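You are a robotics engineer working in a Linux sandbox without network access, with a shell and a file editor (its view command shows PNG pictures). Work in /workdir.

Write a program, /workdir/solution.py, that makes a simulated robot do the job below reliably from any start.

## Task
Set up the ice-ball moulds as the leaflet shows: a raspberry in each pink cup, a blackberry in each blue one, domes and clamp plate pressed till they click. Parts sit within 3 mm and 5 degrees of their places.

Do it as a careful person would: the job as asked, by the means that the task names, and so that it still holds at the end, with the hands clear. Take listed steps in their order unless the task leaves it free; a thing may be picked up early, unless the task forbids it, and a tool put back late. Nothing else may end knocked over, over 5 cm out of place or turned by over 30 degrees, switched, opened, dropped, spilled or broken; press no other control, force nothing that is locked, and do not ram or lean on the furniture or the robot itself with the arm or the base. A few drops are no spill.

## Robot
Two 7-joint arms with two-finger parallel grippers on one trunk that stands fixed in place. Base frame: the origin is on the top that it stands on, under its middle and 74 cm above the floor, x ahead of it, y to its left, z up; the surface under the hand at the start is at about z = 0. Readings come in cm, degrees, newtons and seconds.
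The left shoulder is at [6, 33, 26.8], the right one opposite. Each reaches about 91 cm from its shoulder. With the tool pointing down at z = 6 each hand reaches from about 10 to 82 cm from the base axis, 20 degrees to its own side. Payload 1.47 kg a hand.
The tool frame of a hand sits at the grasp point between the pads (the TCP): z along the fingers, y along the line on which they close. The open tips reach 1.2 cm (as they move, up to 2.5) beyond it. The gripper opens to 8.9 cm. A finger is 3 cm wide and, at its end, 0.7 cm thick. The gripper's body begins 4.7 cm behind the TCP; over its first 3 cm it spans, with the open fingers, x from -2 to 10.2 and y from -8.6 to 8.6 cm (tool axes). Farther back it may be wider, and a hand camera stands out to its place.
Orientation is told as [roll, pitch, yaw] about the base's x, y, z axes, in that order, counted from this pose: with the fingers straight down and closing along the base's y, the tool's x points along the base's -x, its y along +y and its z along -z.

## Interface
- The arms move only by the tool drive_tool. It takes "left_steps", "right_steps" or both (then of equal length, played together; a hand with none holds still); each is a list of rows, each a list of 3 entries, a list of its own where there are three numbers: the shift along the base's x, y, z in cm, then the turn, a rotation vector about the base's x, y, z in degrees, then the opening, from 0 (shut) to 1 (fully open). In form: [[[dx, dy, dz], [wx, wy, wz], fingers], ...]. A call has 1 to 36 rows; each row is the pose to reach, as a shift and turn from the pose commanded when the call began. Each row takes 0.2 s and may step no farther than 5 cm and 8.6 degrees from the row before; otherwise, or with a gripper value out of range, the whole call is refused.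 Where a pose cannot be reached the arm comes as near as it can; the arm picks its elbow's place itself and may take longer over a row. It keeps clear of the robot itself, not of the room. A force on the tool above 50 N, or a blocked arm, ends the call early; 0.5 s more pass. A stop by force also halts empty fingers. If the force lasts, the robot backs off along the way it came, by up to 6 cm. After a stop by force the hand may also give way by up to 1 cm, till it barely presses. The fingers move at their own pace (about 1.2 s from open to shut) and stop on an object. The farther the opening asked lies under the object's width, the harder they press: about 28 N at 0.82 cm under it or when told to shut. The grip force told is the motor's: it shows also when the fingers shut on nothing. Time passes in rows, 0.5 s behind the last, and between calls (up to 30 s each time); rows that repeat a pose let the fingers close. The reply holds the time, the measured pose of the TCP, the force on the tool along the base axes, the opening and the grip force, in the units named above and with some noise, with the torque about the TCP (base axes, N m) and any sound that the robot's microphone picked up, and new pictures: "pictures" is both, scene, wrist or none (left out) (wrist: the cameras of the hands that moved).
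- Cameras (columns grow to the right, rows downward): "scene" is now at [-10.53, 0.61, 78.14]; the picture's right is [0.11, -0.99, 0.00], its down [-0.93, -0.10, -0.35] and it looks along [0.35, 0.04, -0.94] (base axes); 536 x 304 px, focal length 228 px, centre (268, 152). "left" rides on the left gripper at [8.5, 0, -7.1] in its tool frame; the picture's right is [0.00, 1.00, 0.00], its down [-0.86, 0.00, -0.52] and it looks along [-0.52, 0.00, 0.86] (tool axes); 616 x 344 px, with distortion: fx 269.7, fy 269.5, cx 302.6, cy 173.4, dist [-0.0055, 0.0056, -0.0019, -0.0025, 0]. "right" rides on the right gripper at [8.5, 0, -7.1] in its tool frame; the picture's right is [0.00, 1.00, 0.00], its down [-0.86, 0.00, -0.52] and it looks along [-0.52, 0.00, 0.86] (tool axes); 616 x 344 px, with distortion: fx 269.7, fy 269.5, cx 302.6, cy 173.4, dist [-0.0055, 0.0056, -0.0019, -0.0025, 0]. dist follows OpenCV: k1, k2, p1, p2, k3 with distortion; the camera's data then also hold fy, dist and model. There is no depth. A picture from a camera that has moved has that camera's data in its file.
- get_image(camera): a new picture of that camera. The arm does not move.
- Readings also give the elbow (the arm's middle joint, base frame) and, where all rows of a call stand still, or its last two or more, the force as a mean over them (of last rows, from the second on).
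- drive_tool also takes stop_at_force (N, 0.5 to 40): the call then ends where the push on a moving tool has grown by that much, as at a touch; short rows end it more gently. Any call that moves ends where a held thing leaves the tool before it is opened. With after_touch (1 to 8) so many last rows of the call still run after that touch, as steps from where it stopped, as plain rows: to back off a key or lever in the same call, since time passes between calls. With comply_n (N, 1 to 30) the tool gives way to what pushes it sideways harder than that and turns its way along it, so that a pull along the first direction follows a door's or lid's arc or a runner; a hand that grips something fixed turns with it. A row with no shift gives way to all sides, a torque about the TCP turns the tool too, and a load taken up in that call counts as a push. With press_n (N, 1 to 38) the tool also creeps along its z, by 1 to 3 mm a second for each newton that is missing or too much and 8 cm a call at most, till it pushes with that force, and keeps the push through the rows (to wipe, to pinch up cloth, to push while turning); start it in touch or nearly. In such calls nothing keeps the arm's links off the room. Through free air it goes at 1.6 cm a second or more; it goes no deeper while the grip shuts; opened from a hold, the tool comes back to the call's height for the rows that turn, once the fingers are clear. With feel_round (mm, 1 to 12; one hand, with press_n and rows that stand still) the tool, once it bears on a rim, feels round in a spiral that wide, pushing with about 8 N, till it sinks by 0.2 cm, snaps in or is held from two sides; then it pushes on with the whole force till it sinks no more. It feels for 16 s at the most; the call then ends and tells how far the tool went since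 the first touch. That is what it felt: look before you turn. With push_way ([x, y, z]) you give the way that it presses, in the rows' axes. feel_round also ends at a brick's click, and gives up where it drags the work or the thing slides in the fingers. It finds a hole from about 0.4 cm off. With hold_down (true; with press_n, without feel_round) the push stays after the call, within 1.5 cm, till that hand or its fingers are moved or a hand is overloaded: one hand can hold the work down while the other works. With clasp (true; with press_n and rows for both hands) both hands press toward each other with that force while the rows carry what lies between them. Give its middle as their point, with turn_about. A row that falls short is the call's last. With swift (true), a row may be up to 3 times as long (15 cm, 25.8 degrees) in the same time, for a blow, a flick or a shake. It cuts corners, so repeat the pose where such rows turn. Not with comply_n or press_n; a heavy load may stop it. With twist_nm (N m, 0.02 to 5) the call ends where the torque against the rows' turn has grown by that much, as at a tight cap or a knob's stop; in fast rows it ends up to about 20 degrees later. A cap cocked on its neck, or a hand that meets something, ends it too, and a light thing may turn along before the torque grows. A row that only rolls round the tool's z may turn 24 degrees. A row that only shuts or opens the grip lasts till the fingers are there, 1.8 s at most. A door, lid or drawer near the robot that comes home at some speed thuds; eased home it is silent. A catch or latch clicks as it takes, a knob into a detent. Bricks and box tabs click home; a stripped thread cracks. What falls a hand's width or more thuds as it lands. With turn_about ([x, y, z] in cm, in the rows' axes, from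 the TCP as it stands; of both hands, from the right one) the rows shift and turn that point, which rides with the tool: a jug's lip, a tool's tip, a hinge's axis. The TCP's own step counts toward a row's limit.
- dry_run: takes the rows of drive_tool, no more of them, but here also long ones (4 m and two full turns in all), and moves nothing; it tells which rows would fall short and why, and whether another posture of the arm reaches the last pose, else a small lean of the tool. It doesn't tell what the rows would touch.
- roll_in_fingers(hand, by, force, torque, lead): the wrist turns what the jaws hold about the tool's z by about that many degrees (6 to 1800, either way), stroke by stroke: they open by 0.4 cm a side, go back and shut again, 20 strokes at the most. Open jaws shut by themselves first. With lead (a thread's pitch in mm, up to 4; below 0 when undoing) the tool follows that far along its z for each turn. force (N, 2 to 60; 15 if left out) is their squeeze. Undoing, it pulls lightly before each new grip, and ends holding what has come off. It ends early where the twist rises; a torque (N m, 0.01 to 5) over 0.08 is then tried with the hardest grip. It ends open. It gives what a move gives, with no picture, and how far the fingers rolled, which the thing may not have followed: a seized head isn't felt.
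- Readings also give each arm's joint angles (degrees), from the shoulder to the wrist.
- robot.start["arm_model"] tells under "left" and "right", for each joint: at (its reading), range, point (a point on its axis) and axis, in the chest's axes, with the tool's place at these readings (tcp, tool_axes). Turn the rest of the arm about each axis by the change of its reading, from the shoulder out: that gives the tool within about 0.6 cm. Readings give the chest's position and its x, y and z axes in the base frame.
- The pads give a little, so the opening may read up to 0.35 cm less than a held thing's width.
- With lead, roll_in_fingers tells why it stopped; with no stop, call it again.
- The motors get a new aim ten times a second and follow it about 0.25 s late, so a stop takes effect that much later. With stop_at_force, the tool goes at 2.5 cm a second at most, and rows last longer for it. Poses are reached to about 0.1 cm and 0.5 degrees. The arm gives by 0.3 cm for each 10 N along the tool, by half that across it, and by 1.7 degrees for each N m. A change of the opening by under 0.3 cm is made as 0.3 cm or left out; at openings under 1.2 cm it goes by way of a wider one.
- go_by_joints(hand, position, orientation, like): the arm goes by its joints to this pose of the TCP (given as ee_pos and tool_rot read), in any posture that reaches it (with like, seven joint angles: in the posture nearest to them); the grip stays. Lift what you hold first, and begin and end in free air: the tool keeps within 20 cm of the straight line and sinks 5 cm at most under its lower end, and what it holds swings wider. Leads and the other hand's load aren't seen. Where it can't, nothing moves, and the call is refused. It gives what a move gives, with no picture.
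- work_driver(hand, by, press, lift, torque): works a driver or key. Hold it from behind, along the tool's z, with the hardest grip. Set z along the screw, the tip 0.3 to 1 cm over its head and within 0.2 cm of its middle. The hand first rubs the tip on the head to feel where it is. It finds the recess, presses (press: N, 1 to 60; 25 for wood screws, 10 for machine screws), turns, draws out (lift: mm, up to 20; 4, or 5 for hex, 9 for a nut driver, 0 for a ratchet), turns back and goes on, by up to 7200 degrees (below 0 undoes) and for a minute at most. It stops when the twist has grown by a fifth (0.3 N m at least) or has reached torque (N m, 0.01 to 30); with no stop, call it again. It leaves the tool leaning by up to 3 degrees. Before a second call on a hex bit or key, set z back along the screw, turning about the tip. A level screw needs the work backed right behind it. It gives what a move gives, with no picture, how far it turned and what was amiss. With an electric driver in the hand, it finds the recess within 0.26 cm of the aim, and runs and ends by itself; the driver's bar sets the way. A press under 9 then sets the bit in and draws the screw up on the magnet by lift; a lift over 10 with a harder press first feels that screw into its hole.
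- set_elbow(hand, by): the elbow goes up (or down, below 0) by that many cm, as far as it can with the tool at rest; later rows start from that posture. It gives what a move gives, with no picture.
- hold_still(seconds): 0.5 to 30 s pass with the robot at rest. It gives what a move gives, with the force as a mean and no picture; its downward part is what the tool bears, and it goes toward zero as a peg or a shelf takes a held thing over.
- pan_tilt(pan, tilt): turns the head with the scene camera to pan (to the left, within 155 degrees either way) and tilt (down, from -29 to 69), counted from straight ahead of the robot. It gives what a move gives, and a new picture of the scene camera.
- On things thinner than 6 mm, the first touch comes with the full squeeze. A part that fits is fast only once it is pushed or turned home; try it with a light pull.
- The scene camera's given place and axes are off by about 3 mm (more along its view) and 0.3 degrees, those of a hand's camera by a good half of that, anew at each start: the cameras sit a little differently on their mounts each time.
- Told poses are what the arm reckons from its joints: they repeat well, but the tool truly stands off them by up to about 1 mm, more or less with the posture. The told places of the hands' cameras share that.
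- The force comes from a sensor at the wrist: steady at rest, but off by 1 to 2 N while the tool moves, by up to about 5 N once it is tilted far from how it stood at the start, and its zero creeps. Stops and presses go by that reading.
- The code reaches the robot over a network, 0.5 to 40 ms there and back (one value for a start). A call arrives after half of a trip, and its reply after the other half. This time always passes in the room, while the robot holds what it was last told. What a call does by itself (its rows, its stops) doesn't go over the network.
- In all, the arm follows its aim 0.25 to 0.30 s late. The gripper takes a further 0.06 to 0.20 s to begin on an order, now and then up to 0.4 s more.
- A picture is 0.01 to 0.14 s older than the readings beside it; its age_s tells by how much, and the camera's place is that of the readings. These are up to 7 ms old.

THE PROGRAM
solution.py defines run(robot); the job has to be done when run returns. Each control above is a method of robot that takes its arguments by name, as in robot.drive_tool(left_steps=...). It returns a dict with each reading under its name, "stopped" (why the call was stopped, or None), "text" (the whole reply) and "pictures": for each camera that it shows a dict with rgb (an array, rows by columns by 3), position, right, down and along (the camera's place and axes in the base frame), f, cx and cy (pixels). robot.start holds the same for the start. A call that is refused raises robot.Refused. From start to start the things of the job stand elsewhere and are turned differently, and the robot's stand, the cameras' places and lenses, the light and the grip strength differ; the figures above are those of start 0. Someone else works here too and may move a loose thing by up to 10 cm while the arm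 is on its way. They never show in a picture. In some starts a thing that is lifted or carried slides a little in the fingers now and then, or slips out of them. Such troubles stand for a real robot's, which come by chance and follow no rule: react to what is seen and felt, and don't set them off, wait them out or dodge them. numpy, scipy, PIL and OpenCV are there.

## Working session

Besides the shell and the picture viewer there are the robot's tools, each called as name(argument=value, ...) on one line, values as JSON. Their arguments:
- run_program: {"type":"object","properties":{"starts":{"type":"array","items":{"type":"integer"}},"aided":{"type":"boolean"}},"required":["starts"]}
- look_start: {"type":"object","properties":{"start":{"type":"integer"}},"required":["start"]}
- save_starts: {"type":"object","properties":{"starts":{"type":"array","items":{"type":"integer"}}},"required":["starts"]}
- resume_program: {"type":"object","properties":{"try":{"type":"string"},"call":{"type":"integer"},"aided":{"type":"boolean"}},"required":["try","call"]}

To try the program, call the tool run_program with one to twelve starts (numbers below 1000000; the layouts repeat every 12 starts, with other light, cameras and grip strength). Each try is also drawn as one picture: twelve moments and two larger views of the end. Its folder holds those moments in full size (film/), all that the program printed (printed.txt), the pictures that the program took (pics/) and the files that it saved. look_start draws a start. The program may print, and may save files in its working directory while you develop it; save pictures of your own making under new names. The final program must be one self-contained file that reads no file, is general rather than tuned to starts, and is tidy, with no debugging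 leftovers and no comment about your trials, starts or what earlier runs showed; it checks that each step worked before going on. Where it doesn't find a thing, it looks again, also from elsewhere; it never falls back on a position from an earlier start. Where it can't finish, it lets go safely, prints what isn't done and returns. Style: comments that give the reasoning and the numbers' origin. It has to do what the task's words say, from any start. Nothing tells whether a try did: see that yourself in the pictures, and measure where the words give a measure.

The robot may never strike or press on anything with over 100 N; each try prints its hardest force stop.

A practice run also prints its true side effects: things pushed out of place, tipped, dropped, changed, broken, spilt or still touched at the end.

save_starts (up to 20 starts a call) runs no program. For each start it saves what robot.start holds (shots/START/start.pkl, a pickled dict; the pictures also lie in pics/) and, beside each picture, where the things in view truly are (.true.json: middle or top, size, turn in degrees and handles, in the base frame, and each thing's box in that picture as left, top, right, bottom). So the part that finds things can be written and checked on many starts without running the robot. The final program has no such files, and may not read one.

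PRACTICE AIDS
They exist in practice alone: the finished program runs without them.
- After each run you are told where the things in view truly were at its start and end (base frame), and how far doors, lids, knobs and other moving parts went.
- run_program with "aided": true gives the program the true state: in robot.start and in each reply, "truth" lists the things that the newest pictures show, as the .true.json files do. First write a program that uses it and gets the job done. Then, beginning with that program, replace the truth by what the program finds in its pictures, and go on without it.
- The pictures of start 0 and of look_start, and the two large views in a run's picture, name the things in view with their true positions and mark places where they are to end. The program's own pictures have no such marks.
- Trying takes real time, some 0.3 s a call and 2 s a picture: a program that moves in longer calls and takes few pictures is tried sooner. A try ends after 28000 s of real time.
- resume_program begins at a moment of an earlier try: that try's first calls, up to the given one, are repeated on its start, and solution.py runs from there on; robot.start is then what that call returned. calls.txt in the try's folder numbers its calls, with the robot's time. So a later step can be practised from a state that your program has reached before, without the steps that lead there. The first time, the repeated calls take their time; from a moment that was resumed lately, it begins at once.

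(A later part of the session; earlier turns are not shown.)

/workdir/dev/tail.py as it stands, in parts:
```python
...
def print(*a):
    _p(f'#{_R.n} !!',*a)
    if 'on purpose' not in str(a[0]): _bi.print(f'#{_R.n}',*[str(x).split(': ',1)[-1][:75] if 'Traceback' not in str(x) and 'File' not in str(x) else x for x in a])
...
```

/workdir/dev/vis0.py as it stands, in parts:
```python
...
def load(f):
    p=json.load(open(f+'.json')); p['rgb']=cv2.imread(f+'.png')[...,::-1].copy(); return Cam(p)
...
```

```bash
cd /workdir; sed -n 1,290p src/h_job.py
```

```text
# ---------------------------------------------------------------------------------------------
# The job.

TILTS = (0, 15, -15, 30, 45, 55)   # a leaning hand reaches parts close to the robot itself


def grip_pose(shape, yaw, tilt):
    """The TCP's place from the part's origin, and the tool's axes, for a grip on the part.

    The fingers close on the part's axis.  If they lean, their lower corner comes near that axis;
    for a berry so near that the piece of them that dips into the bowl is centred in it.
    """
    axes, most = tool_axes(yaw, tilt), 1.5 if shape is BERRY else 0.8
    aside = -np.clip(tilt / 27, -most, most)
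    height = shape.tips + (1.5 - np.abs(aside)) * np.abs(np.sin(np.radians(tilt)))
    return (np.multiply.outer(height, UP) - aside[..., None] * axes[..., 0]
            - tip_reach(shape.width) * axes[..., 2]), axes


def station_place(place, axes, height=RISE):
    """The place that lies so much higher than a pose, back along the fingers."""
    return place + height * axes[..., 2] / axes[..., 2:, 2]


def release_place(held, seat):
    """Where a part is let go: in its seat, or a berry as deep in the cup as the fingers go."""
    if seat.shape is not BERRY:
        return seat.place
    leaning = -held.axes[2, 2] < np.cos(np.radians(BERRY.lean - 3))
    tips = ((finger_hulls(BERRY.width)[0] - held.place) @ held.axes[:, 2]).min()
    return np.r_[seat.place[:2], (BOWL_REACH if leaning else LEDGE_REACH) - tips]


def carrying_pose(held, place, axes):
    """The tool's pose that gives a held part this pose."""
    tool = axes @ held.axes.T
    return place - tool @ held.place, tool


def righting(part, grip):
    """The tilt at which the hand would hold a part most nearly upright, and the lean's cosine."""
    tilts = np.arange(-30, 56, 5.0)   # beyond these the camera, or the wrist, meets the table
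    top = (-1 if part.stance == INVERTED else 1) * part.axes[:, 2] @ grip.axes
    cosines = tool_axes(0 * tilts, tilts)[:, 2] @ top
    return tilts[cosines.argmax()], cosines.max()


@dataclass
class Station:
    """A posture in free air, and the pose that is reached from it on a straight line."""
    cost: float
    posture: np.ndarray
    place: np.ndarray
    axes: np.ndarray

    def cost_from(self, posture):
        """The cost with that of carrying a load here, which may slip on a long way."""
        return self.cost + travel(posture, self.posture) / 100


class Job(Scout):

    def __init__(self, robot):
        super().__init__(robot)
        self.source = None    # for a part on its way: where it was gripped, and how it stood
        self.way_out = None   # the place that the hand came down from, while it is down
        self.gape = None      # the opening that frees the fingers down there
        self.trying = None    # the hand and posture of the present attempt
        self.failed = []      # those of the attempts that were blocked

    # ----------------------------------------------------------------------------- planning

    def stations(self, hand, space, places, axes, away):
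        """Stations for the poses, each `away` from its pose, the best first."""
        arm = self.body.arms[hand]
        outer, index = arm.postures(places + away, axes)
        inner, reached = arm.solve(outer, places[index], axes[index])
        good = reached & (travel(outer, inner) < 50)
        outer, inner, index = outer[good], inner[good], index[good]
        slack = space.slack(np.stack([outer, (outer + inner) / 2, inner])).min(0)
        costs = arm.strain(inner) + 4 * ramp(slack, 2, 0) ** 2
        for who, posture in self.failed:
            costs += 4 * (who == hand) * ramp(travel(outer, posture), 45, 15)
        return [Station(costs[k], outer[k], places[index[k]], axes[index[k]])
                for k in np.argsort(costs) if slack[k] > 0]

    def grip_space(self, hand, thing):
        drums = self.map.obstacles(but=thing)
        return self.space(hand, thing.shape.gape, drums, floor=-9, alone=True)

    def grips(self, hand, thing, tilt):
        """Stations from which the hand can come down on a part along its fingers."""
        shape = thing.shape
        if thing.toppled:   # the tips go 1 beyond its axis
            axes = tool_axes(thing.yaw + np.array([0, 180]), np.full(2, tilt))
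            offsets = shape.waist * thing.axes[:, 2] + (1 - tip_reach(shape.width)) * axes[..., 2]
        else:
            yaws = thing.yaw + np.arange(0, 360, 15.0)
            offsets, axes = grip_pose(shape, yaws, 0 * yaws + tilt)
        if shape is BERRY and thing.kind in self.map.fumbled:
            offsets -= 0.45 * UP   # it may lie on its side now, and is safer taken round its middle
        found = self.stations(hand, self.grip_space(hand, thing), thing.place + offsets, axes,
                              station_place(0, axes))
        if tilt:   # the part then leaves on a slant, and must not meet its neighbours
            others, corners = self.map.obstacles(but=thing) + MAST, np.vstack(thing.hulls())
            steps = np.arange(1, RISE)[:, None, None]
            found = [station for station in found
                     if drum_gaps(station_place(corners, station.axes, steps), others).min() > 0.3]
        for station in found:
            station.cost += travel(self.body.joints(hand), station.posture) / 250
            if shape.slab:   # taken square, so that the camera looks over a side
                station.cost += abs(wrapped(heading(station.axes[:, 1]) - thing.yaw, 90)) / 45
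        return found

    def settings(self, hand, held, seat, but=None):
        """Stations from which the held part can be lowered onto its seat."""
        turns = np.arange(0, 360, 90.0 if held.shape.slab else 15.0)
        goal = release_place(held, seat)
        places, axes = carrying_pose(held, goal, seat.axes @ rz(turns))
        # What lies under the seat, and the flat of the tray, cannot meet the fingers.
        drums = [drum for drum in self.map.obstacles(but) if length(drum[:2] - seat.place[:2]) > 2
                 and drum[4] > seat.place[2] + held.shape.tips - 0.3]
        space = self.space(hand, held.shape.width + 1.3, drums, floor=-9, alone=True)
        away = np.tile((RISE - goal[2]) * UP, (len(turns), 1))
        found = self.stations(hand, space, places, axes, away)
        outward = (seat.place - self.map.tray.place)[:2] / length(WELLS[0])
        for station in found:
            # From beyond the tray's middle, the post would hide a well from the camera.
            if seat.shape is not PLATE:
                station.cost += 2.5 * ramp(outward @ station.axes[:2, 0], 0.3, -0.9)
        return found

    def standing_room(self, hand, part, grip):
        """Where to stand up a part that was gripped as it lay: a station, and the part there."""
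        held, room = in_frame(part, grip.place, grip.axes), self.map.room
        yaws = np.arange(0, 360, 15.0)
        axes = tool_axes(yaws, 0 * yaws + righting(part, grip)[0])
        # It comes down on the edge of its foot; if it leans by less than 45, it falls upright.
        corners = np.vstack(held.hulls()) @ np.swapaxes(axes, -1, -2)
        offsets = -(axes @ held.middle) * (1, 1, 0) - corners[..., 2:].min(1) * UP
        drums = self.map.obstacles(but=part)
        space = self.space(hand, part.shape.gape, drums, floor=-9, alone=True)
        spots = room.grid(7).reshape(-1, 3)
        spots = spots[(drum_gaps(spots, drums + MAST) > part.shape.spot[3] + 3)
                      & (room.gaps(spots) > 15) & room.on_table(spots, 10)]
        # Within 20 of the mast or an arm's foot, the hand could not come at it from every side.
        cramped = ramp(drum_gaps(spots, MAST + self.feet), 20, 0)
        for spot in spots[np.argsort(length(spots - part.place) + 100 * cramped)[:12]]:
            found = self.stations(hand, space, spot + offsets, axes, station_place(0, axes))
            if found:
                best = min(found, key=lambda station: station.cost_from(grip.posture))
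                yaw = from_frame(held, best.place, best.axes).yaw
                return best, Thing(part.kind, spot, rz(yaw), score=0.4, doubt=1.0)
        return None

    def choose_righting(self, thing):
        """Like `choose`, for a part that is not upright.

        The hand swings by 85 degrees at the most, so an inverted cup takes two goes.  So does a
        part in a tight place, which is first carried off in any grip that there is room for.
        """
        # With a tilt below zero, the camera sees which end of a cup is its mouth.
        grips = [(grip.cost + tilt / 30 - 10 * righting(thing, grip)[1], hand, grip)
                 for hand, tilt in product(HANDS, TILTS + (-30,))
                 for grip in self.grips(hand, thing, tilt)]
        for _, hand, grip in sorted(grips, key=lambda entry: entry[0])[:10]:
            if self.standing_room(hand, thing, grip):
                return hand, thing, grip
        return None

    def choose(self, seat):
        """The hand, part and grip with which picking up and setting down are easiest, or None."""
        best, least, settings, things = None, np.inf, {}, self.map.of_kind(seat.kind)
        for thing in things:
            if thing.stance != UPRIGHT:
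                return self.choose_righting(thing)
        things = [thing for thing in things if thing.perched] or things   # it is in the way
        lean = seat.shape.lean
        tilts = {tilt: abs(tilt - lean) / 12 + 6 * (abs(tilt) < lean) for tilt in TILTS}
        for tilt, thing, hand in product(sorted(tilts, key=tilts.get), things, HANDS):
            cost = (tilts[tilt] + 2 * (1 - thing.score) + thing.doubt + 1.5 * (hand != self.hand)
                    + 4 * self.map.mistakes(thing))
            for grip in self.grips(hand, thing, tilt) if cost < least else ():
                # A round part is held alike from whichever side it is taken.
                turn = thing.shape.slab and round(heading(grip.axes[:, 1]) - thing.yaw) % 90
                if (hand, tilt, turn) not in settings:
                    held = in_frame(thing, grip.place, grip.axes)
                    settings[hand, tilt, turn] = self.settings(hand, held, seat, but=thing)
                total = cost + grip.cost + min((setting.cost_from(grip.posture) for setting
                                                in settings[hand, tilt, turn]), default=np.inf)
                if total < least:
                    best, least = (hand, thing, grip), total
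        return best

    # ----------------------------------------------------------------------------- short moves

    def lower(self, place, axes, step=0.5):
        """Goes to a pose, `step` in a row, and stops at a touch; returns whether there was one."""
        body = self.body
        if self.way_out is None:
            self.way_out = body.pose(self.hand)[0]
        stopped = body.drive(self.hand, place, axes, step=step, stop_at_force=TOUCH)
        if stopped and self.held:
            self.check_hold()
        if 'out of reach' in body.readings['text']:
            raise Blocked(f'the {self.hand} hand does not get there')
        return bool(stopped)

    def rise(self):
        """Goes back up the way that the hand came down."""
        if self.way_out is not None:
            place, self.way_out = self.way_out, None
            self.body.drive(self.hand, place, step=1.5)

    def release(self):
        self.body.drive(self.hand, width=self.gape, rest=2)
        self.held = None

    def squeezes(self, count):
        """Readings of the grip force: a faint one drowns in their 0.3 N of noise."""
        yield self.body.squeeze(self.hand)
        for _ in range(count - 1):
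            self.body.drive(self.hand)
            yield self.body.squeeze(self.hand)

    def check_hold(self):
        """Raises Trouble if the fingers no longer feel the part.  Empty ones read 0.2 N at most."""
        if self.held.shape is BERRY:
            holds = any(squeeze > 0.35 for squeeze in self.squeezes(8))
        else:
            holds = self.body.squeeze(self.hand) > 5
        if not holds:
            kind, self.held = self.held.kind, None
            self.map.fumbled.add(kind)
            raise Trouble(f'the {kind} is not in the fingers')

    # ----------------------------------------------------------------------------- picking up

    def pinpoint(self, view, thing, span, fallen=False):
        """The part's exact pose in a close picture, or None if it is not there."""
        others = [other for other in self.map.stack() + self.map.loose if other is not thing]
        blockers, thing = drums_of(others, 'solids'), thing.upright()
        found, share = fit(view, [thing], blockers,
                           level_freedoms(span, 7 * span * bool(thing.shape.slab)))
        # A part shows some 0.8 of its edges in its true pose, and up to 0.5 in a wrong one.
        if fallen and share < 0.6 and thing.shape in ON_SIDE and not thing.perched:
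            lying, more = fit_on_side(view, thing, blockers)
            if more > max(share + 0.08, 0.47):
                return lying
        if fallen and thing.shape is CUP and not shows_bowl(view, found):
            found.stance = INVERTED
        return found if share > 0.3 else None

    def sight(self, thing):
        """Looks down on the part that the hand has come for, and corrects its place in the map."""
        view = self.picture(self.hand)
        cover = view.cover.copy()
        self.look(view)
        view.cover = cover
        near = [other for other in self.map.of_kind(thing.kind)
                if length((other.middle - thing.middle)[:2]) < 2.2 + thing.toppled]
        if not near:
            raise Trouble(f'the {thing.kind} is not where it was seen')
        part = self.pinpoint(view, near[0], 1.0, fallen=thing.kind in self.map.fumbled)
        self.map.loose.remove(near[0])
        if not part:
            self.map.mistaken.append(near[0].place)
            raise Blocked(f'what was taken for a {thing.kind} does not look like one from close by')
        if thing.toppled and part.shape is ON_SIDE[CUP]:
            # Seen flatter than 30 degrees, mouth and foot look alike; the earlier look then holds.
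            ray, top = view.eye - part.middle, part.axes[:, 2]
            if abs(top @ ray) < 0.5 * length(ray) and top @ thing.axes[:, 2] < 0:
                part = part.on_side(part.yaw + 180)
        self.map.loose.append(part)
        if part.stance != thing.stance or part.toppled * abs(wrapped(part.yaw - thing.yaw)) > 20:
            raise Trouble(f'the {thing.kind} is {part.stance} and needs another grip')
        return part

    def close_on(self, shape):
        """Grips firmly, or a berry just enough: it weighs 0.05 N, and 7 N would dent it."""
        body, hand = self.body, self.hand
        if shape is not BERRY:
            body.drive(hand, width=shape.width - 0.9, rest=3)
            return body.squeeze(hand) > 5 and abs(body.width(hand) - shape.width) < 0.25
        # A berry is 1.9 to 2.2 across and gives 1 N for each half millimetre.  The fingers make
        # so small a step only by way of a wider opening.
        for width in np.arange(2.21, 1.75, -0.05):
            body.drive(hand, width=2.7, rest=1)
            body.drive(hand, width=width, rest=3)
            squeeze = body.squeeze(hand)
```

```bash
cd /workdir; sed -n 290,560p src/h_job.py; cat dev/w1.py; cat dev/g1.py; cat dev/tail.py
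```

```text
            squeeze = body.squeeze(hand)
            if squeeze > 1.2 or squeeze > 0.35 and np.mean(list(self.squeezes(4))) > 0.7:
                return True
        return False

    def pick(self, seat):
        body = self.body
        choice = self.choose(seat)
        if not choice:
            self.look_closer([thing.place for thing in self.map.of_kind(seat.kind)])
            raise Trouble(f'no hand has room to bring a {seat.kind} to its place')
        hand, thing, grip = choice
        self.hand, self.gape, self.trying = hand, thing.shape.gape, (hand, grip.posture)
        self.take(hand)
        body.drive(hand, width=self.gape)
        self.go(hand, grip.posture)

        part = self.sight(thing)
        turn = rz(wrapped(part.yaw - thing.yaw, 90) * bool(part.shape.slab or part.toppled))
        place, axes = part.place + turn @ (grip.place - thing.place), turn @ grip.axes
        way = np.linspace(station_place(place, axes), place, 4)
        postures, reached = body.arms[hand].solve(np.tile(body.joints(hand), (4, 1)), way, axes)
        if not reached.all() or self.grip_space(hand, part).slack(postures).min() < -0.3:
            raise Blocked(f'there is no room for the hand at the {part.kind}')
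        body.drive(hand, way[0], axes)
        if self.lower(place, axes):
            self.map.fumbled.add(part.kind)
            raise Blocked(f'the hand was stopped on its way down to the {part.kind}')

        # Seen flat from between the fingers, its place is less exact than from above; still less
        # so if it has fallen and leans on something.
        between = part if part.toppled else self.pinpoint(self.picture(hand), part, 0.8)
        play = 1.0 if part.kind in self.map.fumbled and part.shape is not BERRY else 0.5
        if not between or length(between.place - part.place) > play:
            raise Blocked(f'the {part.kind} is not between the fingers')
        if not self.close_on(part.shape):
            self.map.fumbled.add(part.kind)
            raise Blocked(f'the fingers did not close on the {part.kind} as they should')
        self.map.loose.remove(part)
        self.source = Station(0, grip.posture, place, axes), part
        self.held = in_frame(part, *body.pose(hand))
        self.held.place[1] = 0   # the fingers centre it
        self.rise()
        self.check_hold()

    def put_back(self):
        """Stands the held part on the table again.  Let go, it stands upright."""
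        hand, (grip, part) = self.hand, self.source
        if part.kind in self.map.fumbled and part.shape is not BERRY:   # it may have lain badly
            grip, part = self.standing_room(hand, part, grip) or self.source
        self.take(hand)
        self.go(hand, grip.posture)
        self.body.drive(hand, station_place(grip.place, grip.axes), grip.axes)
        if self.lower(station_place(grip.place, grip.axes, 2), grip.axes):
            raise Trouble(f'the place to put the {part.kind} back on is not free')
        self.lower(grip.place + 0.15 * UP, grip.axes, GENTLE)
        self.gape = self.held.shape.gape
        self.release()
        self.source = None
        self.map.loose.append(part)
        self.rise()

    # ----------------------------------------------------------------------------- setting down

    def measure_plate(self, view):
        """Measures how the held plate has slid and turned in the fingers."""
        place, axes = self.body.pose(self.hand)
        sink, shift = np.r_[UP, 0, 0, 0], np.r_[np.cross(axes[:, 1], UP), 0, 0, 0]
        spin, lean = np.r_[0, 0, 0, UP], np.r_[0, 0, 0, axes[:, 1]]
        found = from_frame(self.held, place, axes)
        for freedoms in ([0.8 * sink, 0.4 * shift, 9 * spin],
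                         [0.2 * sink, 0.2 * shift, spin, 5 * lean]):
            found, share = fit(view, [found], [], freedoms)
        if share > 0.4:
            self.held = in_frame(found, place, axes)

    def aim(self, part):
        """Looks at the tray; returns the held part's seat and the tool's pose there."""
        view = self.picture(self.hand)
        self.check_hold()
        if part.shape is PLATE:
            self.measure_plate(view)
        now = from_frame(self.held, *self.body.pose(self.hand))
        view.hide(now.hulls(), wholly=True)
        if not self.map.track_tray(view):
            self.map.tray.doubt = LOST
            raise Blocked('the tray is not to be seen under the hand')
        seat = self.map.seated(part)
        turn = wrapped(now.yaw - seat.yaw, 90) if part.shape is PLATE else 0
        return (seat, *carrying_pose(self.held, release_place(self.held, seat), rz(now.yaw - turn)))

    def carry(self, seat):
        """Takes the held part to a station over its seat."""
        hand = self.hand
        found = sorted(self.settings(hand, self.held, seat),
                       key=lambda station: station.cost_from(self.body.joints(hand)))
        if not found:
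            self.trying = hand, self.source[0].posture
            raise Misfit(f'held as it is, the {seat.kind} cannot be brought to its place')
        self.trying = hand, found[0].posture
        self.take(hand)
        # A berry is not carried over the other cups: from a wrong one it could not be taken back.
        shunned = [(*cup.place[:2], 2.2, 0, 99) for cup in self.map.stack() if seat.shape is BERRY
                   and cup.shape is CUP and length((cup.place - seat.place)[:2]) > 2]
        try:
            self.go(hand, found[0].posture, shunned=shunned)
        except Blocked:
            self.go(hand, found[0].posture)

    def enter(self, shape, place, axes):
        """Lowers the held part the last bit, by touch; returns whether it has got in."""
        body, hand = self.body, self.hand
        if shape is BERRY:
            touched = self.lower(place, axes, GENTLE)
            if body.pose(hand)[0][2] > place[2] + 0.9:   # the fingers stand on the cup's rim
                return False
            if touched:
                body.drive(hand, body.pose(hand)[0] + 0.15 * UP)
            return True
        # A part that stops half as high as the rim or peg that it has to pass is caught on that.
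        caught, clicks = place[2] + {CUP: 0.55, DOME: 0.4, PLATE: 0.6}[shape], body.clicks
        for _ in range(1 + (shape is CUP)):   # a cup that only brushed the rim then goes on
            if not self.lower(place - 0.4 * UP, axes, GENTLE):
                return False
            if body.pose(hand)[0][2] < caught:
                return True
        # A round part then feels its way in.  The plate must not: it would push the domes over.
        if shape is not PLATE:
            body.drive(hand, rest=2, press_n=8, feel_round=4, push_way=[0, 0, -1])
            self.check_hold()
        return body.pose(hand)[0][2] < caught or body.clicks > clicks

    def set_down(self, part):
        body, hand, shape = self.body, self.hand, part.shape
        expected = self.map.seated(part)
        self.carry(expected)
        seat, place, axes = self.aim(part)
        if length(seat.place - expected.place) > 1.5:
            raise Trouble('the tray has been moved')
        body.drive(hand, np.r_[place[:2], body.pose(hand)[0][2]], axes)

        # It is aimed again from just above the rim, or the spouts, that it has to pass.
        hover = {CUP: 1.9, BERRY: 2.2, DOME: 1.5, PLATE: 2.7}[shape] * UP
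        clicks = body.clicks
        for _ in range(3):
            if self.lower(place + hover, axes):
                raise Misfit(f'the {part.kind} met something above its place')
            expected, (seat, place, axes) = seat, self.aim(part)
            if length(seat.place - expected.place) > 0.8:
                raise Trouble('the tray has been moved')
            self.lower(place + hover, axes)
            # Inside a cup the fingers open no more than they must.
            self.gape = body.width(hand) + (0.35 if shape is BERRY else 1.3)
            if self.enter(shape, place, axes):
                break
        else:
            raise Misfit(f'the {part.kind} does not go down into its place')
        if shape in (DOME, PLATE):
            self.press(clicks)
        self.release()
        if shape is BERRY:   # open fingers that rub on the bowl would lift the light cup
            body.drive(hand, width=self.gape - 0.3, rest=1)
        self.rise()
        if not self.look_after(part, clicked=shape in (DOME, PLATE)):
            raise Trouble(f'the {part.kind} is not to be seen in its place')

    def press(self, clicks):
        """Presses the held part straight down, ever harder, until it clicks."""
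        body, hand = self.body, self.hand
        unloaded = body.force(hand)
        for force in (10, 16, 22, 28, 33, 38, 38):
            if body.clicks > clicks:
                return
            # Under load the arm bends sideways, 0.015 for each newton, and would drag the tray.
            sideways = (body.force(hand) - unloaded) * (1, 1, 0)
            body.drive(hand, body.pose(hand)[0] + 0.015 * sideways, rest=4, press_n=force,
                       push_way=[0, 0, -1])
        if body.clicks == clicks:
            raise Misfit(f'the {self.held.kind} did not click')

    def look_after(self, part, clicked=False, fallen=False):
        """Looks down from the hand that has just held the part; returns whether that is set up.

        A berry that has fallen into its cup is as it should be.  Anything else that has fallen
        counts as loose, to be taken again and set down properly.
        """
        self.body.drive(self.hand, width=FULL_WIDTH)
        view = self.picture(self.hand)
        if clicked or self.map.shows_seated(view, part):
            if not fallen or part.shape is BERRY:
                self.map.laid.append(part)
            elif part.shape is DOME:   # too pale to be found on the tray by its silhouette
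                self.map.loose.append(replace(self.map.seated(part), perched=True))
        self.look(view)
        return part in self.map.laid

    # ----------------------------------------------------------------------------- the steps

    def recover(self, trouble):
        """Gets the hand up and clear after a trouble, so that the step can start over."""
        if isinstance(trouble, Blocked):
            self.failed.append(self.trying)
        if self.held:
            with suppress(Trouble):
                self.check_hold()
        if not self.held and self.way_out is not None:
            self.release()
        self.rise()
        if self.held and isinstance(trouble, Misfit):
            self.put_back()

    def bring(self, part):
        """Does one step of the leaflet, starting over where something goes wrong."""
        trouble = None
        for _ in range(16):
            try:
                if trouble:
                    self.recover(trouble)
                if self.source and not self.held:   # it has left the fingers, right here
                    self.source = None
                    if self.look_after(part, fallen=True):
                        return
                self.find('tray')
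                if not self.held:
                    self.find(part.kind)
                    self.pick(self.map.seated(part))
                if self.held.stance != UPRIGHT:
                    raise Misfit(f'the {part.kind} has to be turned first')
                self.set_down(part)
                self.source = None
                return
            except NotFound:
                raise
            except Trouble as new:
                trouble = new
                print(f'{part.kind}: {trouble}')
        raise Trouble(f'the {part.kind} could not be put in its place')

    def leave(self):
        """Lets go of what is held, where it came from, and takes both hands clear."""
        with suppress(Trouble):
            self.recover(Misfit())
        for hand in HANDS if self.map.room.table else ():
            with suppress(Trouble):
                self.park(hand)


def leaflet_steps():
    """The parts in the leaflet's order, with their poses in the tray's frame.

    Seen from before the leaflet, pink is far right and near left, blue on the other diagonal.
    """
    layers = ((('pink cup', 'blue cup'), WELL_FLOOR), (('raspberry', 'blackberry'), BERRY_SEAT),
              (('dome', 'dome'), DOME_SEAT))
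    return [Thing(kinds[well % 2], np.r_[WELLS[well], z]) for kinds, z in layers
            for well in range(4)] + [Thing('clamp plate', PLATE_SEAT * UP)]


STEPS = leaflet_steps()


def run(robot):
    job = Job(robot)
    try:
        job.find_all()
        for part in STEPS:
            job.bring(part)
    except Trouble as trouble:
        left = ', '.join(part.kind for part in STEPS if part not in job.map.laid)
        print(f'Stopped, as {trouble}.  Not done: {left}.')
    job.leave()
"""collects the tints at the table's grid points for many pictures"""
exec(open('dev/logs.py').read().split("if __name__=='__main__' and len")[0])
import glob,pickle
from multiprocessing import Pool
def one(run):
    L=load(run[5:]); out=[]
    def full(rep): return dict(rep,pictures={c:dict(p,rgb=cv2.imdecode(p['rgb'],1)) for c,p in rep['pictures'].items()})
    class Rb: start=full(L[0][2])
    b=Body(Rb); room=Room(); keep=[]
    f=View.tell_colours
    def spy(v,ground):
        tint=v.logs[...,::2]-v.logs[...,1:2]; keep.append(v.sample(tint,v.project(ground[v.shows(ground)]))); f(v,ground)
    View.tell_colours=spy
    V=[]
    for c in ('scene',)+HANDS: V.append(b.view(c,room)); out.append((run,0,c,keep[-1]))
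    for n in range(1,9):
        if L[n][0]=='pan_tilt': b.readings=full(L[n][2]); V.append(b.view('scene',room)); out.append((run,n,'scene',keep[-1]))
    if not(room.find_leaflet(V) and room.find_table(V)): print('no room',run); return out
    ns=[n for n in range(9,len(L)) if not isinstance(L[n][2],str) and L[n][2].get('pictures')]
    for n in ns[::2]:
        b.readings=full(L[n][2]); c=next(iter(L[n][2]['pictures'])); b.view(c,room); out.append((run,n,c,keep[-1]))
    View.tell_colours=f
    return out
runs=sorted(g for a in sys.argv[1:] for g in glob.glob(f'runs/{a}_*'))
with Pool(4) as p: R=sum(p.map(one,runs),[])
pickle.dump(R,open('/tmp/w1.pkl','wb')); print(len(R))
"""go_by_joints: how far the reached posture was from `like`"""
exec(open('dev/logs.py').read().split("if __name__=='__main__' and len")[0])
import glob,pickle
R=[]
for run in sorted(g for a in sys.argv[1:] for g in glob.glob(f'runs/{a}_*')):
    L=load(run[5:]); st=L[0][2]; arms={h:Arm(st,h) for h in HANDS}; last=st
    for n,(name,kw,rep) in enumerate(L):
        if name=='go_by_joints':
            h=kw['hand']; a=arms[h]; like=np.array(kw['like']); q0=np.array(last[h+'_joint angles'])
            if isinstance(rep,str): R.append((run[5:],n,h,q0*a.sign,like*a.sign,None,-1,None,np.array(kw['position'])-a.shoulder))
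            else:
                q=np.array(rep[h+'_joint angles']); c=a.centres(np.array([q,like]),np.zeros((1,4)))
                R.append((run[5:],n,h,q0*a.sign,like*a.sign,q*a.sign,length(c[0]-c[1]).max(),rep['stopped'],np.array(kw['position'])-a.shoulder))
        if not isinstance(rep,str): last=rep
pickle.dump(R,open('/tmp/g1.pkl','wb'))
d=np.array([r[6] for r in R]); print(len(R),'refused',(d<0).sum(),np.histogram(d,[0,1,2,4,6,10,20,99])[0])
for r in sorted(R,key=lambda r:-r[6]):
    if r[6]>5 and not (r[7] and 'left the tool' in r[7]): print(r[0][:3],r[0][9:],r[1],r[2][0],f'{r[6]:.0f}','like',r[4].round().astype(int),'off',(r[5]-r[4]).round().astype(int),'step',int(np.abs(r[4]-r[3]).max()),'r',round(length(r[8][:2])),'z',round(r[8][2]),(r[7] or '')[20:45])
# ---- dev only: logging of calls, truth and fits
import pickle as _pk, time as _tm, traceback as _tb, os as _os, builtins as _bi
_NAMES={'blue mould cup':'blue cup','pink mould cup':'pink cup','frosted dome':'dome','large blackberry':'blackberry','large raspberry':'raspberry','teal clamp plate':'clamp plate','white mould tray':'tray'}
_D=[]
def _p(*a): _D.append(' '.join(map(str,a)))
def print(*a):
    _p(f'#{_R.n} !!',*a)
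    if 'on purpose' not in str(a[0]): _bi.print(f'#{_R.n}',*[str(x).split(': ',1)[-1][:75] if 'Traceback' not in str(x) and 'File' not in str(x) else x for x in a])
class _Rec:
    def __init__(s,r): s._r=r; s.start=r.start; s.Refused=r.Refused; s.log=[('start',{},s._slim(r.start))]; s.truth=r.start.get('truth',[]); s.n=0; s.t=0
    def _slim(s,rep):
        rep=dict(rep); rep.pop('text',0); rep['pictures']={c:dict(p,rgb=cv2.imencode('.png',p['rgb'])[1]) for c,p in (rep.get('pictures') or {}).items()}; return rep
    def __getattr__(s,name):
        def call(**kw):
            s.n+=1
            try: rep=getattr(s._r,name)(**kw)
            except s.Refused as e:
                s.log.append((name,kw,str(e))); _p(f'   #{s.n} REFUSED',name,str(e)[:200]); raise
            s.log.append((name,kw,s._slim(rep)))
            s.t=rep.get('time_s',s.t)
            if rep.get('pictures') and 'truth' in rep: s.truth=rep['truth']
            h=kw.get('hand') or ('left' if 'left_steps' in kw else 'right')
            odd=[f'{k}={str(v)[:90]}' for k,v in rep.items() if v and (k in('stopped','heard') or 'reach' in k or 'short' in k)]
            if name=='go_by_joints':
                a=Arm(s.start,h); c=a.centres(np.array([rep[h+'_joint angles'],kw['like']]),np.zeros((1,4))); d=length(c[0]-c[1]).max()
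                if d>4: odd.append(f"POSTURE off {d:.0f}cm like {np.round(kw['like'])} by {np.round(np.array(rep[h+'_joint angles'])-kw['like'])}")
            if 'feel_round' in kw: odd.append('FEEL '+str(rep.get(f'the {h} tool went since the first touch')))
            if odd or 'press_n' in kw: _p(f'   #{s.n}',name[:5],kw.get('press_n',''),rep[h+'_ee_pos'],'F',rep[h+'_ft_force'],'w',rep[h+'_gripper_width'],*[o.replace('the force on the tool changed by as much as was asked','touch').split('; the comm')[0] for o in odd])
            return rep
        return call
def _err(t):
    c=[x for x in _R.truth if _NAMES.get(x['name'])==t.kind]
    if not c: return ''
    x=min(c,key=lambda x:length(np.array(x['centre'][:2])-t.place[:2])); mid=t.place+t.axes[:,2]*x['size'][2]/2
    return f"err {np.round(mid-x['centre'],2)}"+(f" yaw {wrapped(t.yaw-x['yaw'],90):.1f}" if t.shape.slab else '')+(f" TILT {x['tilt']}" if x.get('tilt',0)>2 else '')
def _wrap(owner,name,after=None,before=None):
    f=owner[name] if isinstance(owner,dict) else getattr(owner,name)
    def g(*a,**k):
        if before: before(*a,**k)
        r=f(*a,**k)
        if after: after(r,*a,**k)
        return r
    if isinstance(owner,dict): owner[name]=g
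    else: setattr(owner,name,g)
_wrap(globals(),'fit_on_side',lambda r,*a:_p(f'     #{_R.n} on side {r[1]:.2f} yaw {r[0].yaw:.0f}',_err(r[0])))
_wrap(globals(),'fit',lambda r,v,th,*a:0 if th[0].toppled else _p(f'     #{_R.n} fit {r[0].kind} {r[1]:.2f} s{v.scale(r[0].place):.0f} d{np.round(r[0].place-th[0].place,2)}'+(f' dyaw {wrapped(r[0].yaw-th[0].yaw):.1f}' if r[0].shape.slab else ''),_err(r[0]) if r[1]>.3 else '') if r[1]>0 else 0)
_wrap(Job,'choose',lambda r,s,seat:r and _p(f'  #{_R.n} choose',r[0],r[1].place.round(1),f'score {r[1].score:.2f} cost {r[2].cost:.1f} tilt {np.degrees(np.arcsin(r[2].axes[2,0])):.0f}',r[2].posture.round(),_err(r[1])))
_wrap(Job,'bring',before=lambda s,p:_p(f'#{_R.n} t={_R.t:.0f} ===',p.kind,p.place))
def _inhand(r,s,v):
    c=[x for x in _R.truth if _NAMES.get(x['name'])==s.held.kind]; P,A=s.body.pose(s.hand); now=from_frame(s.held,P,A)
    if not c: return
    x=min(c,key=lambda x:length(np.array(x['centre'])-now.place)); mid=now.place+now.axes[:,2]*x['size'][2]/2
    _p(f'     #{_R.n} inhand true-believed (tool)',np.round((x['centre']-mid)@A,2),'tilt',x.get('tilt',0))
_wrap(Job,'aim',_inhand)
_wrap(Job,'close_on',lambda r,s,sh:_p(f'     #{_R.n} closed ask {s.body.asked[s.hand]:.2f}',s.body.width(s.hand),s.body.squeeze(s.hand),r))
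_wrap(Job,'lower',lambda r,s,place,axes,step=.5:_p(f'     #{_R.n} gentle',s.held and s.held.kind,r,f'over {s.body.pose(s.hand)[0][2]-place[2]-.4:.2f}') if step<.5 else 0)
def _seated(r,m,v,part):
    h,rad=part.shape.patch; c,sh=v.share(COLOURS[part.kind],m.seated(part).place+np.vstack([circle(rad*k,h,16) for k in(.75,1)]))
    _p(f'     #{_R.n} seated {part.kind} {r} shown {sh.mean():.2f} colour {c[sh].mean() if sh.any() else 0:.2f}')
_wrap(Map,'shows_seated',_seated)
_wrap(Scout,'survey',lambda r,s,*e:_p(f'  #{_R.n} survey done; missing',s.map.missing(),[(t.kind,*t.place[:2].round(1).tolist(),round(float(t.score),2),round(float(t.doubt),1)) for t in s.map.loose]))
_wrap(Route,'postures',lambda r,*a:_p(f'  #{_R.n} route',r and len(r)) if r is None or len(r)>2 else 0)
_run=run
def run(robot):
    global _R
    _R=_Rec(robot); t=_tm.process_time()
    try: _run(_R)
    except Exception: print(_tb.format_exc()[-700:])
    finally:
        print(f'END t={_R.t:.0f} cpu {_tm.process_time()-t:.0f}')
        open('detail.txt','w').write('\n'.join(_D)+'\n'); _pk.dump(_R.log,open('log.pkl','wb'))
```

```bash
cd /workdir; ls -la /tmp/w1.pkl /tmp/g1.pkl; cat > dev/w2.py <<'E'
"""wood tint per run and camera"""
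import pickle,numpy as np,cv2
R=pickle.load(open('/tmp/w1.pkl','rb'))
L=lambda v:np.linalg.norm(v,axis=-1)
def old(seen):
    wood=np.array([.26,-.33])
    for w in(.2,.1):
        near=seen[L(seen-wood)<w]
        if len(near)>30: wood=np.median(near,0)
    return wood
from collections import defaultdict
G=defaultdict(list)
for run,n,c,s in R: G[run,c].append((n,s))
T={}
for k,v in G.items():
    a=np.vstack([s for n,s in v]).astype(np.float32)
    H=np.histogram2d(a[:,0],a[:,1],[np.arange(-.2,.9,.01),np.arange(-1,.2,.01)])[0]
    H=cv2.GaussianBlur(H,(0,0),3); i,j=np.unravel_index(H.argmax(),H.shape); T[k]=np.array([-.2+.01*i+.005,-1+.01*j+.005])
t=np.array(list(T.values())); print(len(t),'mean',t.mean(0),'min',t.min(0),'max',t.max(0),'cov',np.cov(t.T))
d=L(t-[.26,-.33]); print(np.histogram(d,[0,.05,.1,.15,.2,.25,.3,.4,1])[0])
for k in sorted(T,key=lambda k:-L(T[k]-[.26,-.33]))[:14]:
    e=[L(old(s)-T[k]) for n,s in G[k]]
    print(k[0][5:],k[1],T[k].round(2),f'{L(T[k]-[.26,-.33]):.2f}','n',len(e),'bad',sum(x>.08 for x in e),'max %.2f'%max(e))
e=np.array([L(old(s)-T[run,c]) for run,n,c,s in R]); print(np.histogram(e,[0,.02,.04,.06,.08,.12,.2,1])[0])
pickle.dump(T,open('/tmp/w2.pkl','wb'))
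E
python3 dev/w2.py
```

```text
-rw-r--r-- 1 agent agent  2032626 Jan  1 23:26 /tmp/g1.pkl
-rw-r--r-- 1 agent agent 17948244 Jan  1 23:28 /tmp/w1.pkl
216 mean [ 0.2737037  -0.36444444] min [ 0.155 -0.525] max [ 0.495 -0.255] cov [[ 0.00128017 -0.0010509 ]
 [-0.0010509   0.00176341]]
[112  82  19   2   0   0   1   0]
053_start96 right [ 0.5  -0.52] 0.31 n 27 bad 27 max 0.41
034_start29 right [ 0.36 -0.48] 0.18 n 11 bad 0 max 0.04
053_start100 left [ 0.38 -0.44] 0.16 n 30 bad 0 max 0.04
051_start87 right [ 0.34 -0.45] 0.15 n 12 bad 0 max 0.04
053_start97 right [ 0.34 -0.45] 0.15 n 27 bad 0 max 0.06
053_start97 left [ 0.34 -0.44] 0.14 n 8 bad 1 max 0.32
051_start87 left [ 0.32 -0.43] 0.12 n 25 bad 0 max 0.04
051_start87 scene [ 0.34 -0.42] 0.12 n 5 bad 0 max 0.05
035_start41 scene [ 0.34 -0.42] 0.12 n 5 bad 0 max 0.04
053_start99 right [ 0.32 -0.42] 0.12 n 25 bad 0 max 0.03
045_start63 right [ 0.3  -0.43] 0.11 n 24 bad 0 max 0.03
035_start40 right [ 0.16 -0.29] 0.11 n 4 bad 0 max 0.03
034_start30 right [ 0.3  -0.43] 0.11 n 11 bad 0 max 0.03
034_start24 right [ 0.28 -0.43] 0.11 n 23 bad 0 max 0.05
[2187  662  103   21    2    5   28]
```

```bash
cd /workdir; cat > dev/w3.py <<'E'
import pickle,numpy as np,cv2
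R=pickle.load(open('/tmp/w1.pkl','rb')); T=pickle.load(open('/tmp/w2.pkl','rb'))
L=lambda v:np.linalg.norm(v,axis=-1)
def old(seen):
    wood=np.array([.26,-.33])
    for w in(.2,.1):
        near=seen[L(seen-wood)<w]
        if len(near)>30: wood=np.median(near,0)
    return wood
for c in('scene','left','right'): print(c,T['runs/053_start96',c])
for run,n,c,s in R:
    e=L(old(s)-T[run,c])
    if e>.08 and not('96' in run and c=='right'): print(run[5:],n,c,len(s),'near true',(L(s-T[run,c])<.08).sum(),old(s).round(2),T[run,c].round(2))
ims=[]
for k in [('runs/053_start96','right'),('runs/053_start96','left'),('runs/053_start96','scene'),('runs/053_start100','left'),('runs/035_start40','right'),('runs/034_start29','right')]:
    a=np.vstack([s for run,n,c,s in R if (run,c)==k])
    H=np.histogram2d(a[:,0],a[:,1],[np.arange(-1,1.4,.015),np.arange(-1.2,1.2,.015)])[0]
    im=cv2.resize(np.uint8(np.log1p(H)/np.log1p(H.max())*255),None,fx=2,fy=2)
    im=cv2.cvtColor(im,cv2.COLOR_GRAY2BGR); cv2.drawMarker(im,(160,133),(0,0,255)); cv2.putText(im,k[0][-7:]+k[1],(5,15),0,.5,(0,255,0)); ims.append(im)
cv2.imwrite('view/a.png',np.vstack([np.hstack(ims[:3]),np.hstack(ims[3:])]))
E
python3 dev/w3.py
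```

```text
scene [ 0.285 -0.385]
left [ 0.295 -0.385]
right [ 0.495 -0.525]
034_start32 0 right 289 near true 32 [ 0.19 -0.21] [ 0.22 -0.29]
034_start35 0 right 358 near true 28 [ 0.22 -0.17] [ 0.3  -0.32]
035_start47 0 right 360 near true 37 [ 0.14 -0.22] [ 0.22 -0.38]
037_start56 0 right 360 near true 55 [ 0.21 -0.25] [ 0.3 -0.4]
045_start68 0 right 360 near true 55 [ 0.19 -0.26] [ 0.26 -0.38]
045_start71 188 left 379 near true 125 [ 0.2  -0.35] [ 0.28 -0.38]
053_start104 0 right 342 near true 37 [ 0.24 -0.23] [ 0.3  -0.34]
053_start97 0 left 360 near true 70 [ 0.16 -0.19] [ 0.34 -0.44]
```

View /workdir/view/a.png

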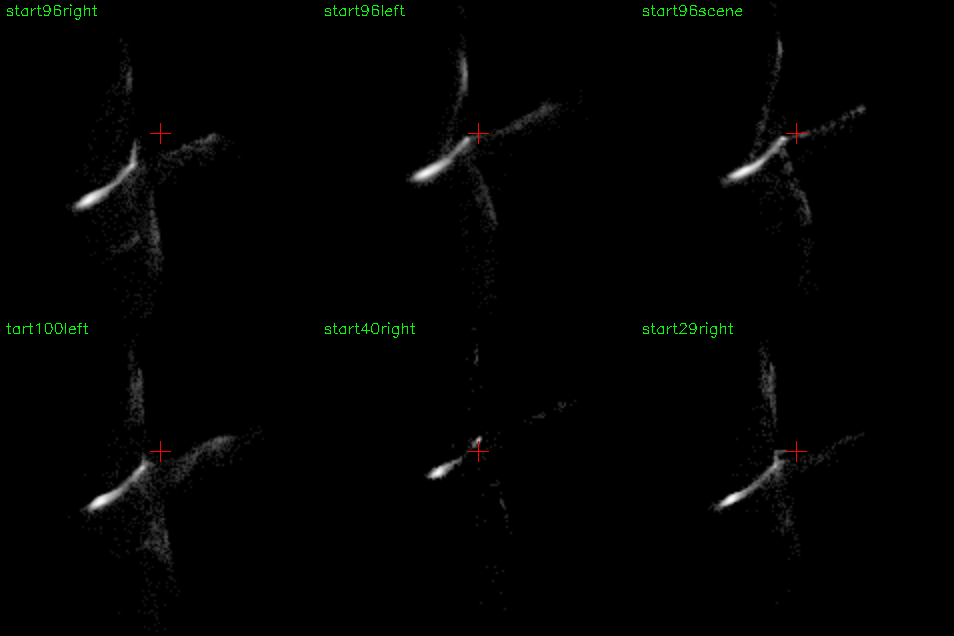

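```bash
cd /workdir; cat > dev/w4.py <<'E'
import pickle,numpy as np,cv2
R=pickle.load(open('/tmp/w1.pkl','rb')); T=pickle.load(open('/tmp/w2.pkl','rb'))
L=lambda v:np.linalg.norm(v,axis=-1)
def old(seen):
    wood=np.array([.26,-.33])
    for w in(.2,.1):
        near=seen[L(seen-wood)<w]
        if len(near)>30: wood=np.median(near,0)
    return wood
def new(seen,q,ws):
    wood=np.array([.27,-.36])
    seen=seen[L(seen-wood)<.5]
    if len(seen)>30:
        wood=seen[np.argsort(seen@(1,-1))[int(q*len(seen))]]
        for w in ws: wood=np.median(seen[L(seen-wood)<w],0)
    return wood
O=np.array([old(s) for *_,s in R]); TT=np.array([T[r,c] for r,n,c,s in R]); ok=L(O-TT)<.08
print('few',sum(len(s)<60 for *_,s in R),min(len(s) for *_,s in R))
for q in(.85,.9,.95):
  for ws in((.1,),(.1,.1),(.12,.1),(.15,.1)):
    N=np.array([new(s,q,ws) for *_,s in R]); e=L(N-TT); d=L(N-O)[ok]
    print(q,ws,np.histogram(e,[0,.02,.04,.06,.08,.12,.2,1])[0],'vs old',np.histogram(d,[0,.005,.01,.02,.04,.08,1])[0],(N-O)[ok].mean(0).round(3))
N=np.array([new(s,.9,(.12,.1)) for *_,s in R])
for (r,n,c,s),a,o,t in zip(R,N,O,TT):
    if L(a-t)>.08: print(r[5:],n,c,len(s),a.round(2),o.round(2),t.round(2))
E
python3 dev/w4.py
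```

```text
few 1 38
0.85 (0.1,) [2473  477   33    6    2    2   15] vs old [1785  700  394   74    5   15] [ 0.005 -0.003]
0.85 (0.1, 0.1) [2302  614   66    7    2    2   15] vs old [2659  230   52   14    3   15] [ 0.003 -0.   ]
0.85 (0.12, 0.1) [2269  636   77    7    2    2   15] vs old [2765  160   22    9    2   15] [0.002 0.   ]
0.85 (0.15, 0.1) [2236  645   95   12    2    3   15] vs old [2894   48   12    3    1   15] [0.002 0.001]
0.9 (0.1,) [2537  419   35    3    4    1    9] vs old [1430  811  542  169    9   12] [ 0.005 -0.005]
0.9 (0.1, 0.1) [2336  593   61    6    2    1    9] vs old [2594  252  100   15    3    9] [ 0.002 -0.001]
0.9 (0.12, 0.1) [2295  623   71    7    2    1    9] vs old [2699  207   43   12    3    9] [ 0.002 -0.   ]
0.9 (0.15, 0.1) [2253  646   88    8    2    2    9] vs old [2863   81   11    8    1    9] [0.001 0.   ]
0.95 (0.1,) [2533  392   40    6    2    3   32] vs old [947 786 820 334  49  37] [ 0.009 -0.006]
0.95 (0.1, 0.1) [2347  569   49    8    2    1   32] vs old [2465  294  151   24    4   35] [0.005 0.   ]
0.95 (0.12, 0.1) [2306  599   62    7    2    0   32] vs old [2593  247   83   14    3   33] [0.005 0.001]
0.95 (0.15, 0.1) [2256  633   78    6    2    1   32] vs old [2773  138   19    9    2   32] [0.004 0.002]
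034_start28 15 left 507 [ 0.66 -0.12] [ 0.27 -0.31] [ 0.26 -0.36]
034_start32 0 right 289 [ 0.19 -0.21] [ 0.19 -0.21] [ 0.22 -0.29]
034_start35 0 right 358 [ 0.22 -0.17] [ 0.22 -0.17] [ 0.3  -0.32]
035_start47 38 left 492 [ 0.59 -0.08] [ 0.23 -0.37] [ 0.24 -0.4 ]
037_start50 60 right 1241 [ 0.57 -0.03] [ 0.21 -0.33] [ 0.22 -0.34]
045_start65 23 left 237 [ 0.61 -0.07] [ 0.27 -0.36] [ 0.26 -0.38]
045_start66 48 left 859 [ 0.64 -0.06] [ 0.31 -0.36] [ 0.3  -0.36]
045_start68 76 left 193 [ 0.56 -0.11] [ 0.29 -0.39] [ 0.3 -0.4]
051_start84 17 right 396 [ 0.62 -0.13] [ 0.26 -0.38] [ 0.26 -0.38]
051_start93 79 right 1281 [ 0.59 -0.01] [ 0.27 -0.35] [ 0.28 -0.36]
053_start104 0 right 342 [ 0.26 -0.26] [ 0.24 -0.23] [ 0.3  -0.34]
053_start105 28 right 428 [ 0.59 -0.02] [ 0.25 -0.33] [ 0.26 -0.36]
```

```bash
cd /workdir; sed -i 's/seen@(1,-1)/-seen[:,1]/; s/^    seen=seen\[L(seen-wood)<.5\]$//' dev/w4.py; sed -i 's/for q in(.85,.9,.95)/for q in(.8,.9,.93,.95)/; s/((.1,),(.1,.1),(.12,.1),(.15,.1))/((.1,.1),(.15,.1))/; s/new(s,.9,(.12,.1))/new(s,.9,(.15,.1))/' dev/w4.py; python3 dev/w4.py
```

```text
few 1 38
0.8 (0.1, 0.1) [2293  625   77    6    1    4    2] vs old [2745  183   36    6    3    0] [ 0.001 -0.001]
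0.8 (0.15, 0.1) [2241  649   99   12    2    1    4] vs old [2930   29   11    2    1    0] [ 0. -0.]
0.9 (0.1, 0.1) [2333  607   59    6    2    1    0] vs old [2615  246   94   15    3    0] [ 0.001 -0.002]
0.9 (0.15, 0.1) [2256  649   89   10    2    2    0] vs old [2875   78   14    5    1    0] [ 0.    -0.001]
0.93 (0.1, 0.1) [2348  594   57    6    2    0    1] vs old [2561  270  120   17    4    1] [ 0.001 -0.002]
0.93 (0.15, 0.1) [2259  652   85    8    2    2    0] vs old [2852   95   16    8    1    1] [ 0.001 -0.001]
0.95 (0.1, 0.1) [2372  578   50    7    1    0    0] vs old [2503  296  145   25    4    0] [ 0.001 -0.002]
0.95 (0.15, 0.1) [2270  647   82    6    2    1    0] vs old [2812  131   19   10    1    0] [ 0.001 -0.001]
034_start32 0 right 289 [ 0.19 -0.21] [ 0.19 -0.21] [ 0.22 -0.29]
034_start35 0 right 358 [ 0.21 -0.16] [ 0.22 -0.17] [ 0.3  -0.32]
035_start47 0 right 360 [ 0.14 -0.23] [ 0.14 -0.22] [ 0.22 -0.38]
053_start104 0 right 342 [ 0.25 -0.25] [ 0.24 -0.23] [ 0.3  -0.34]
```

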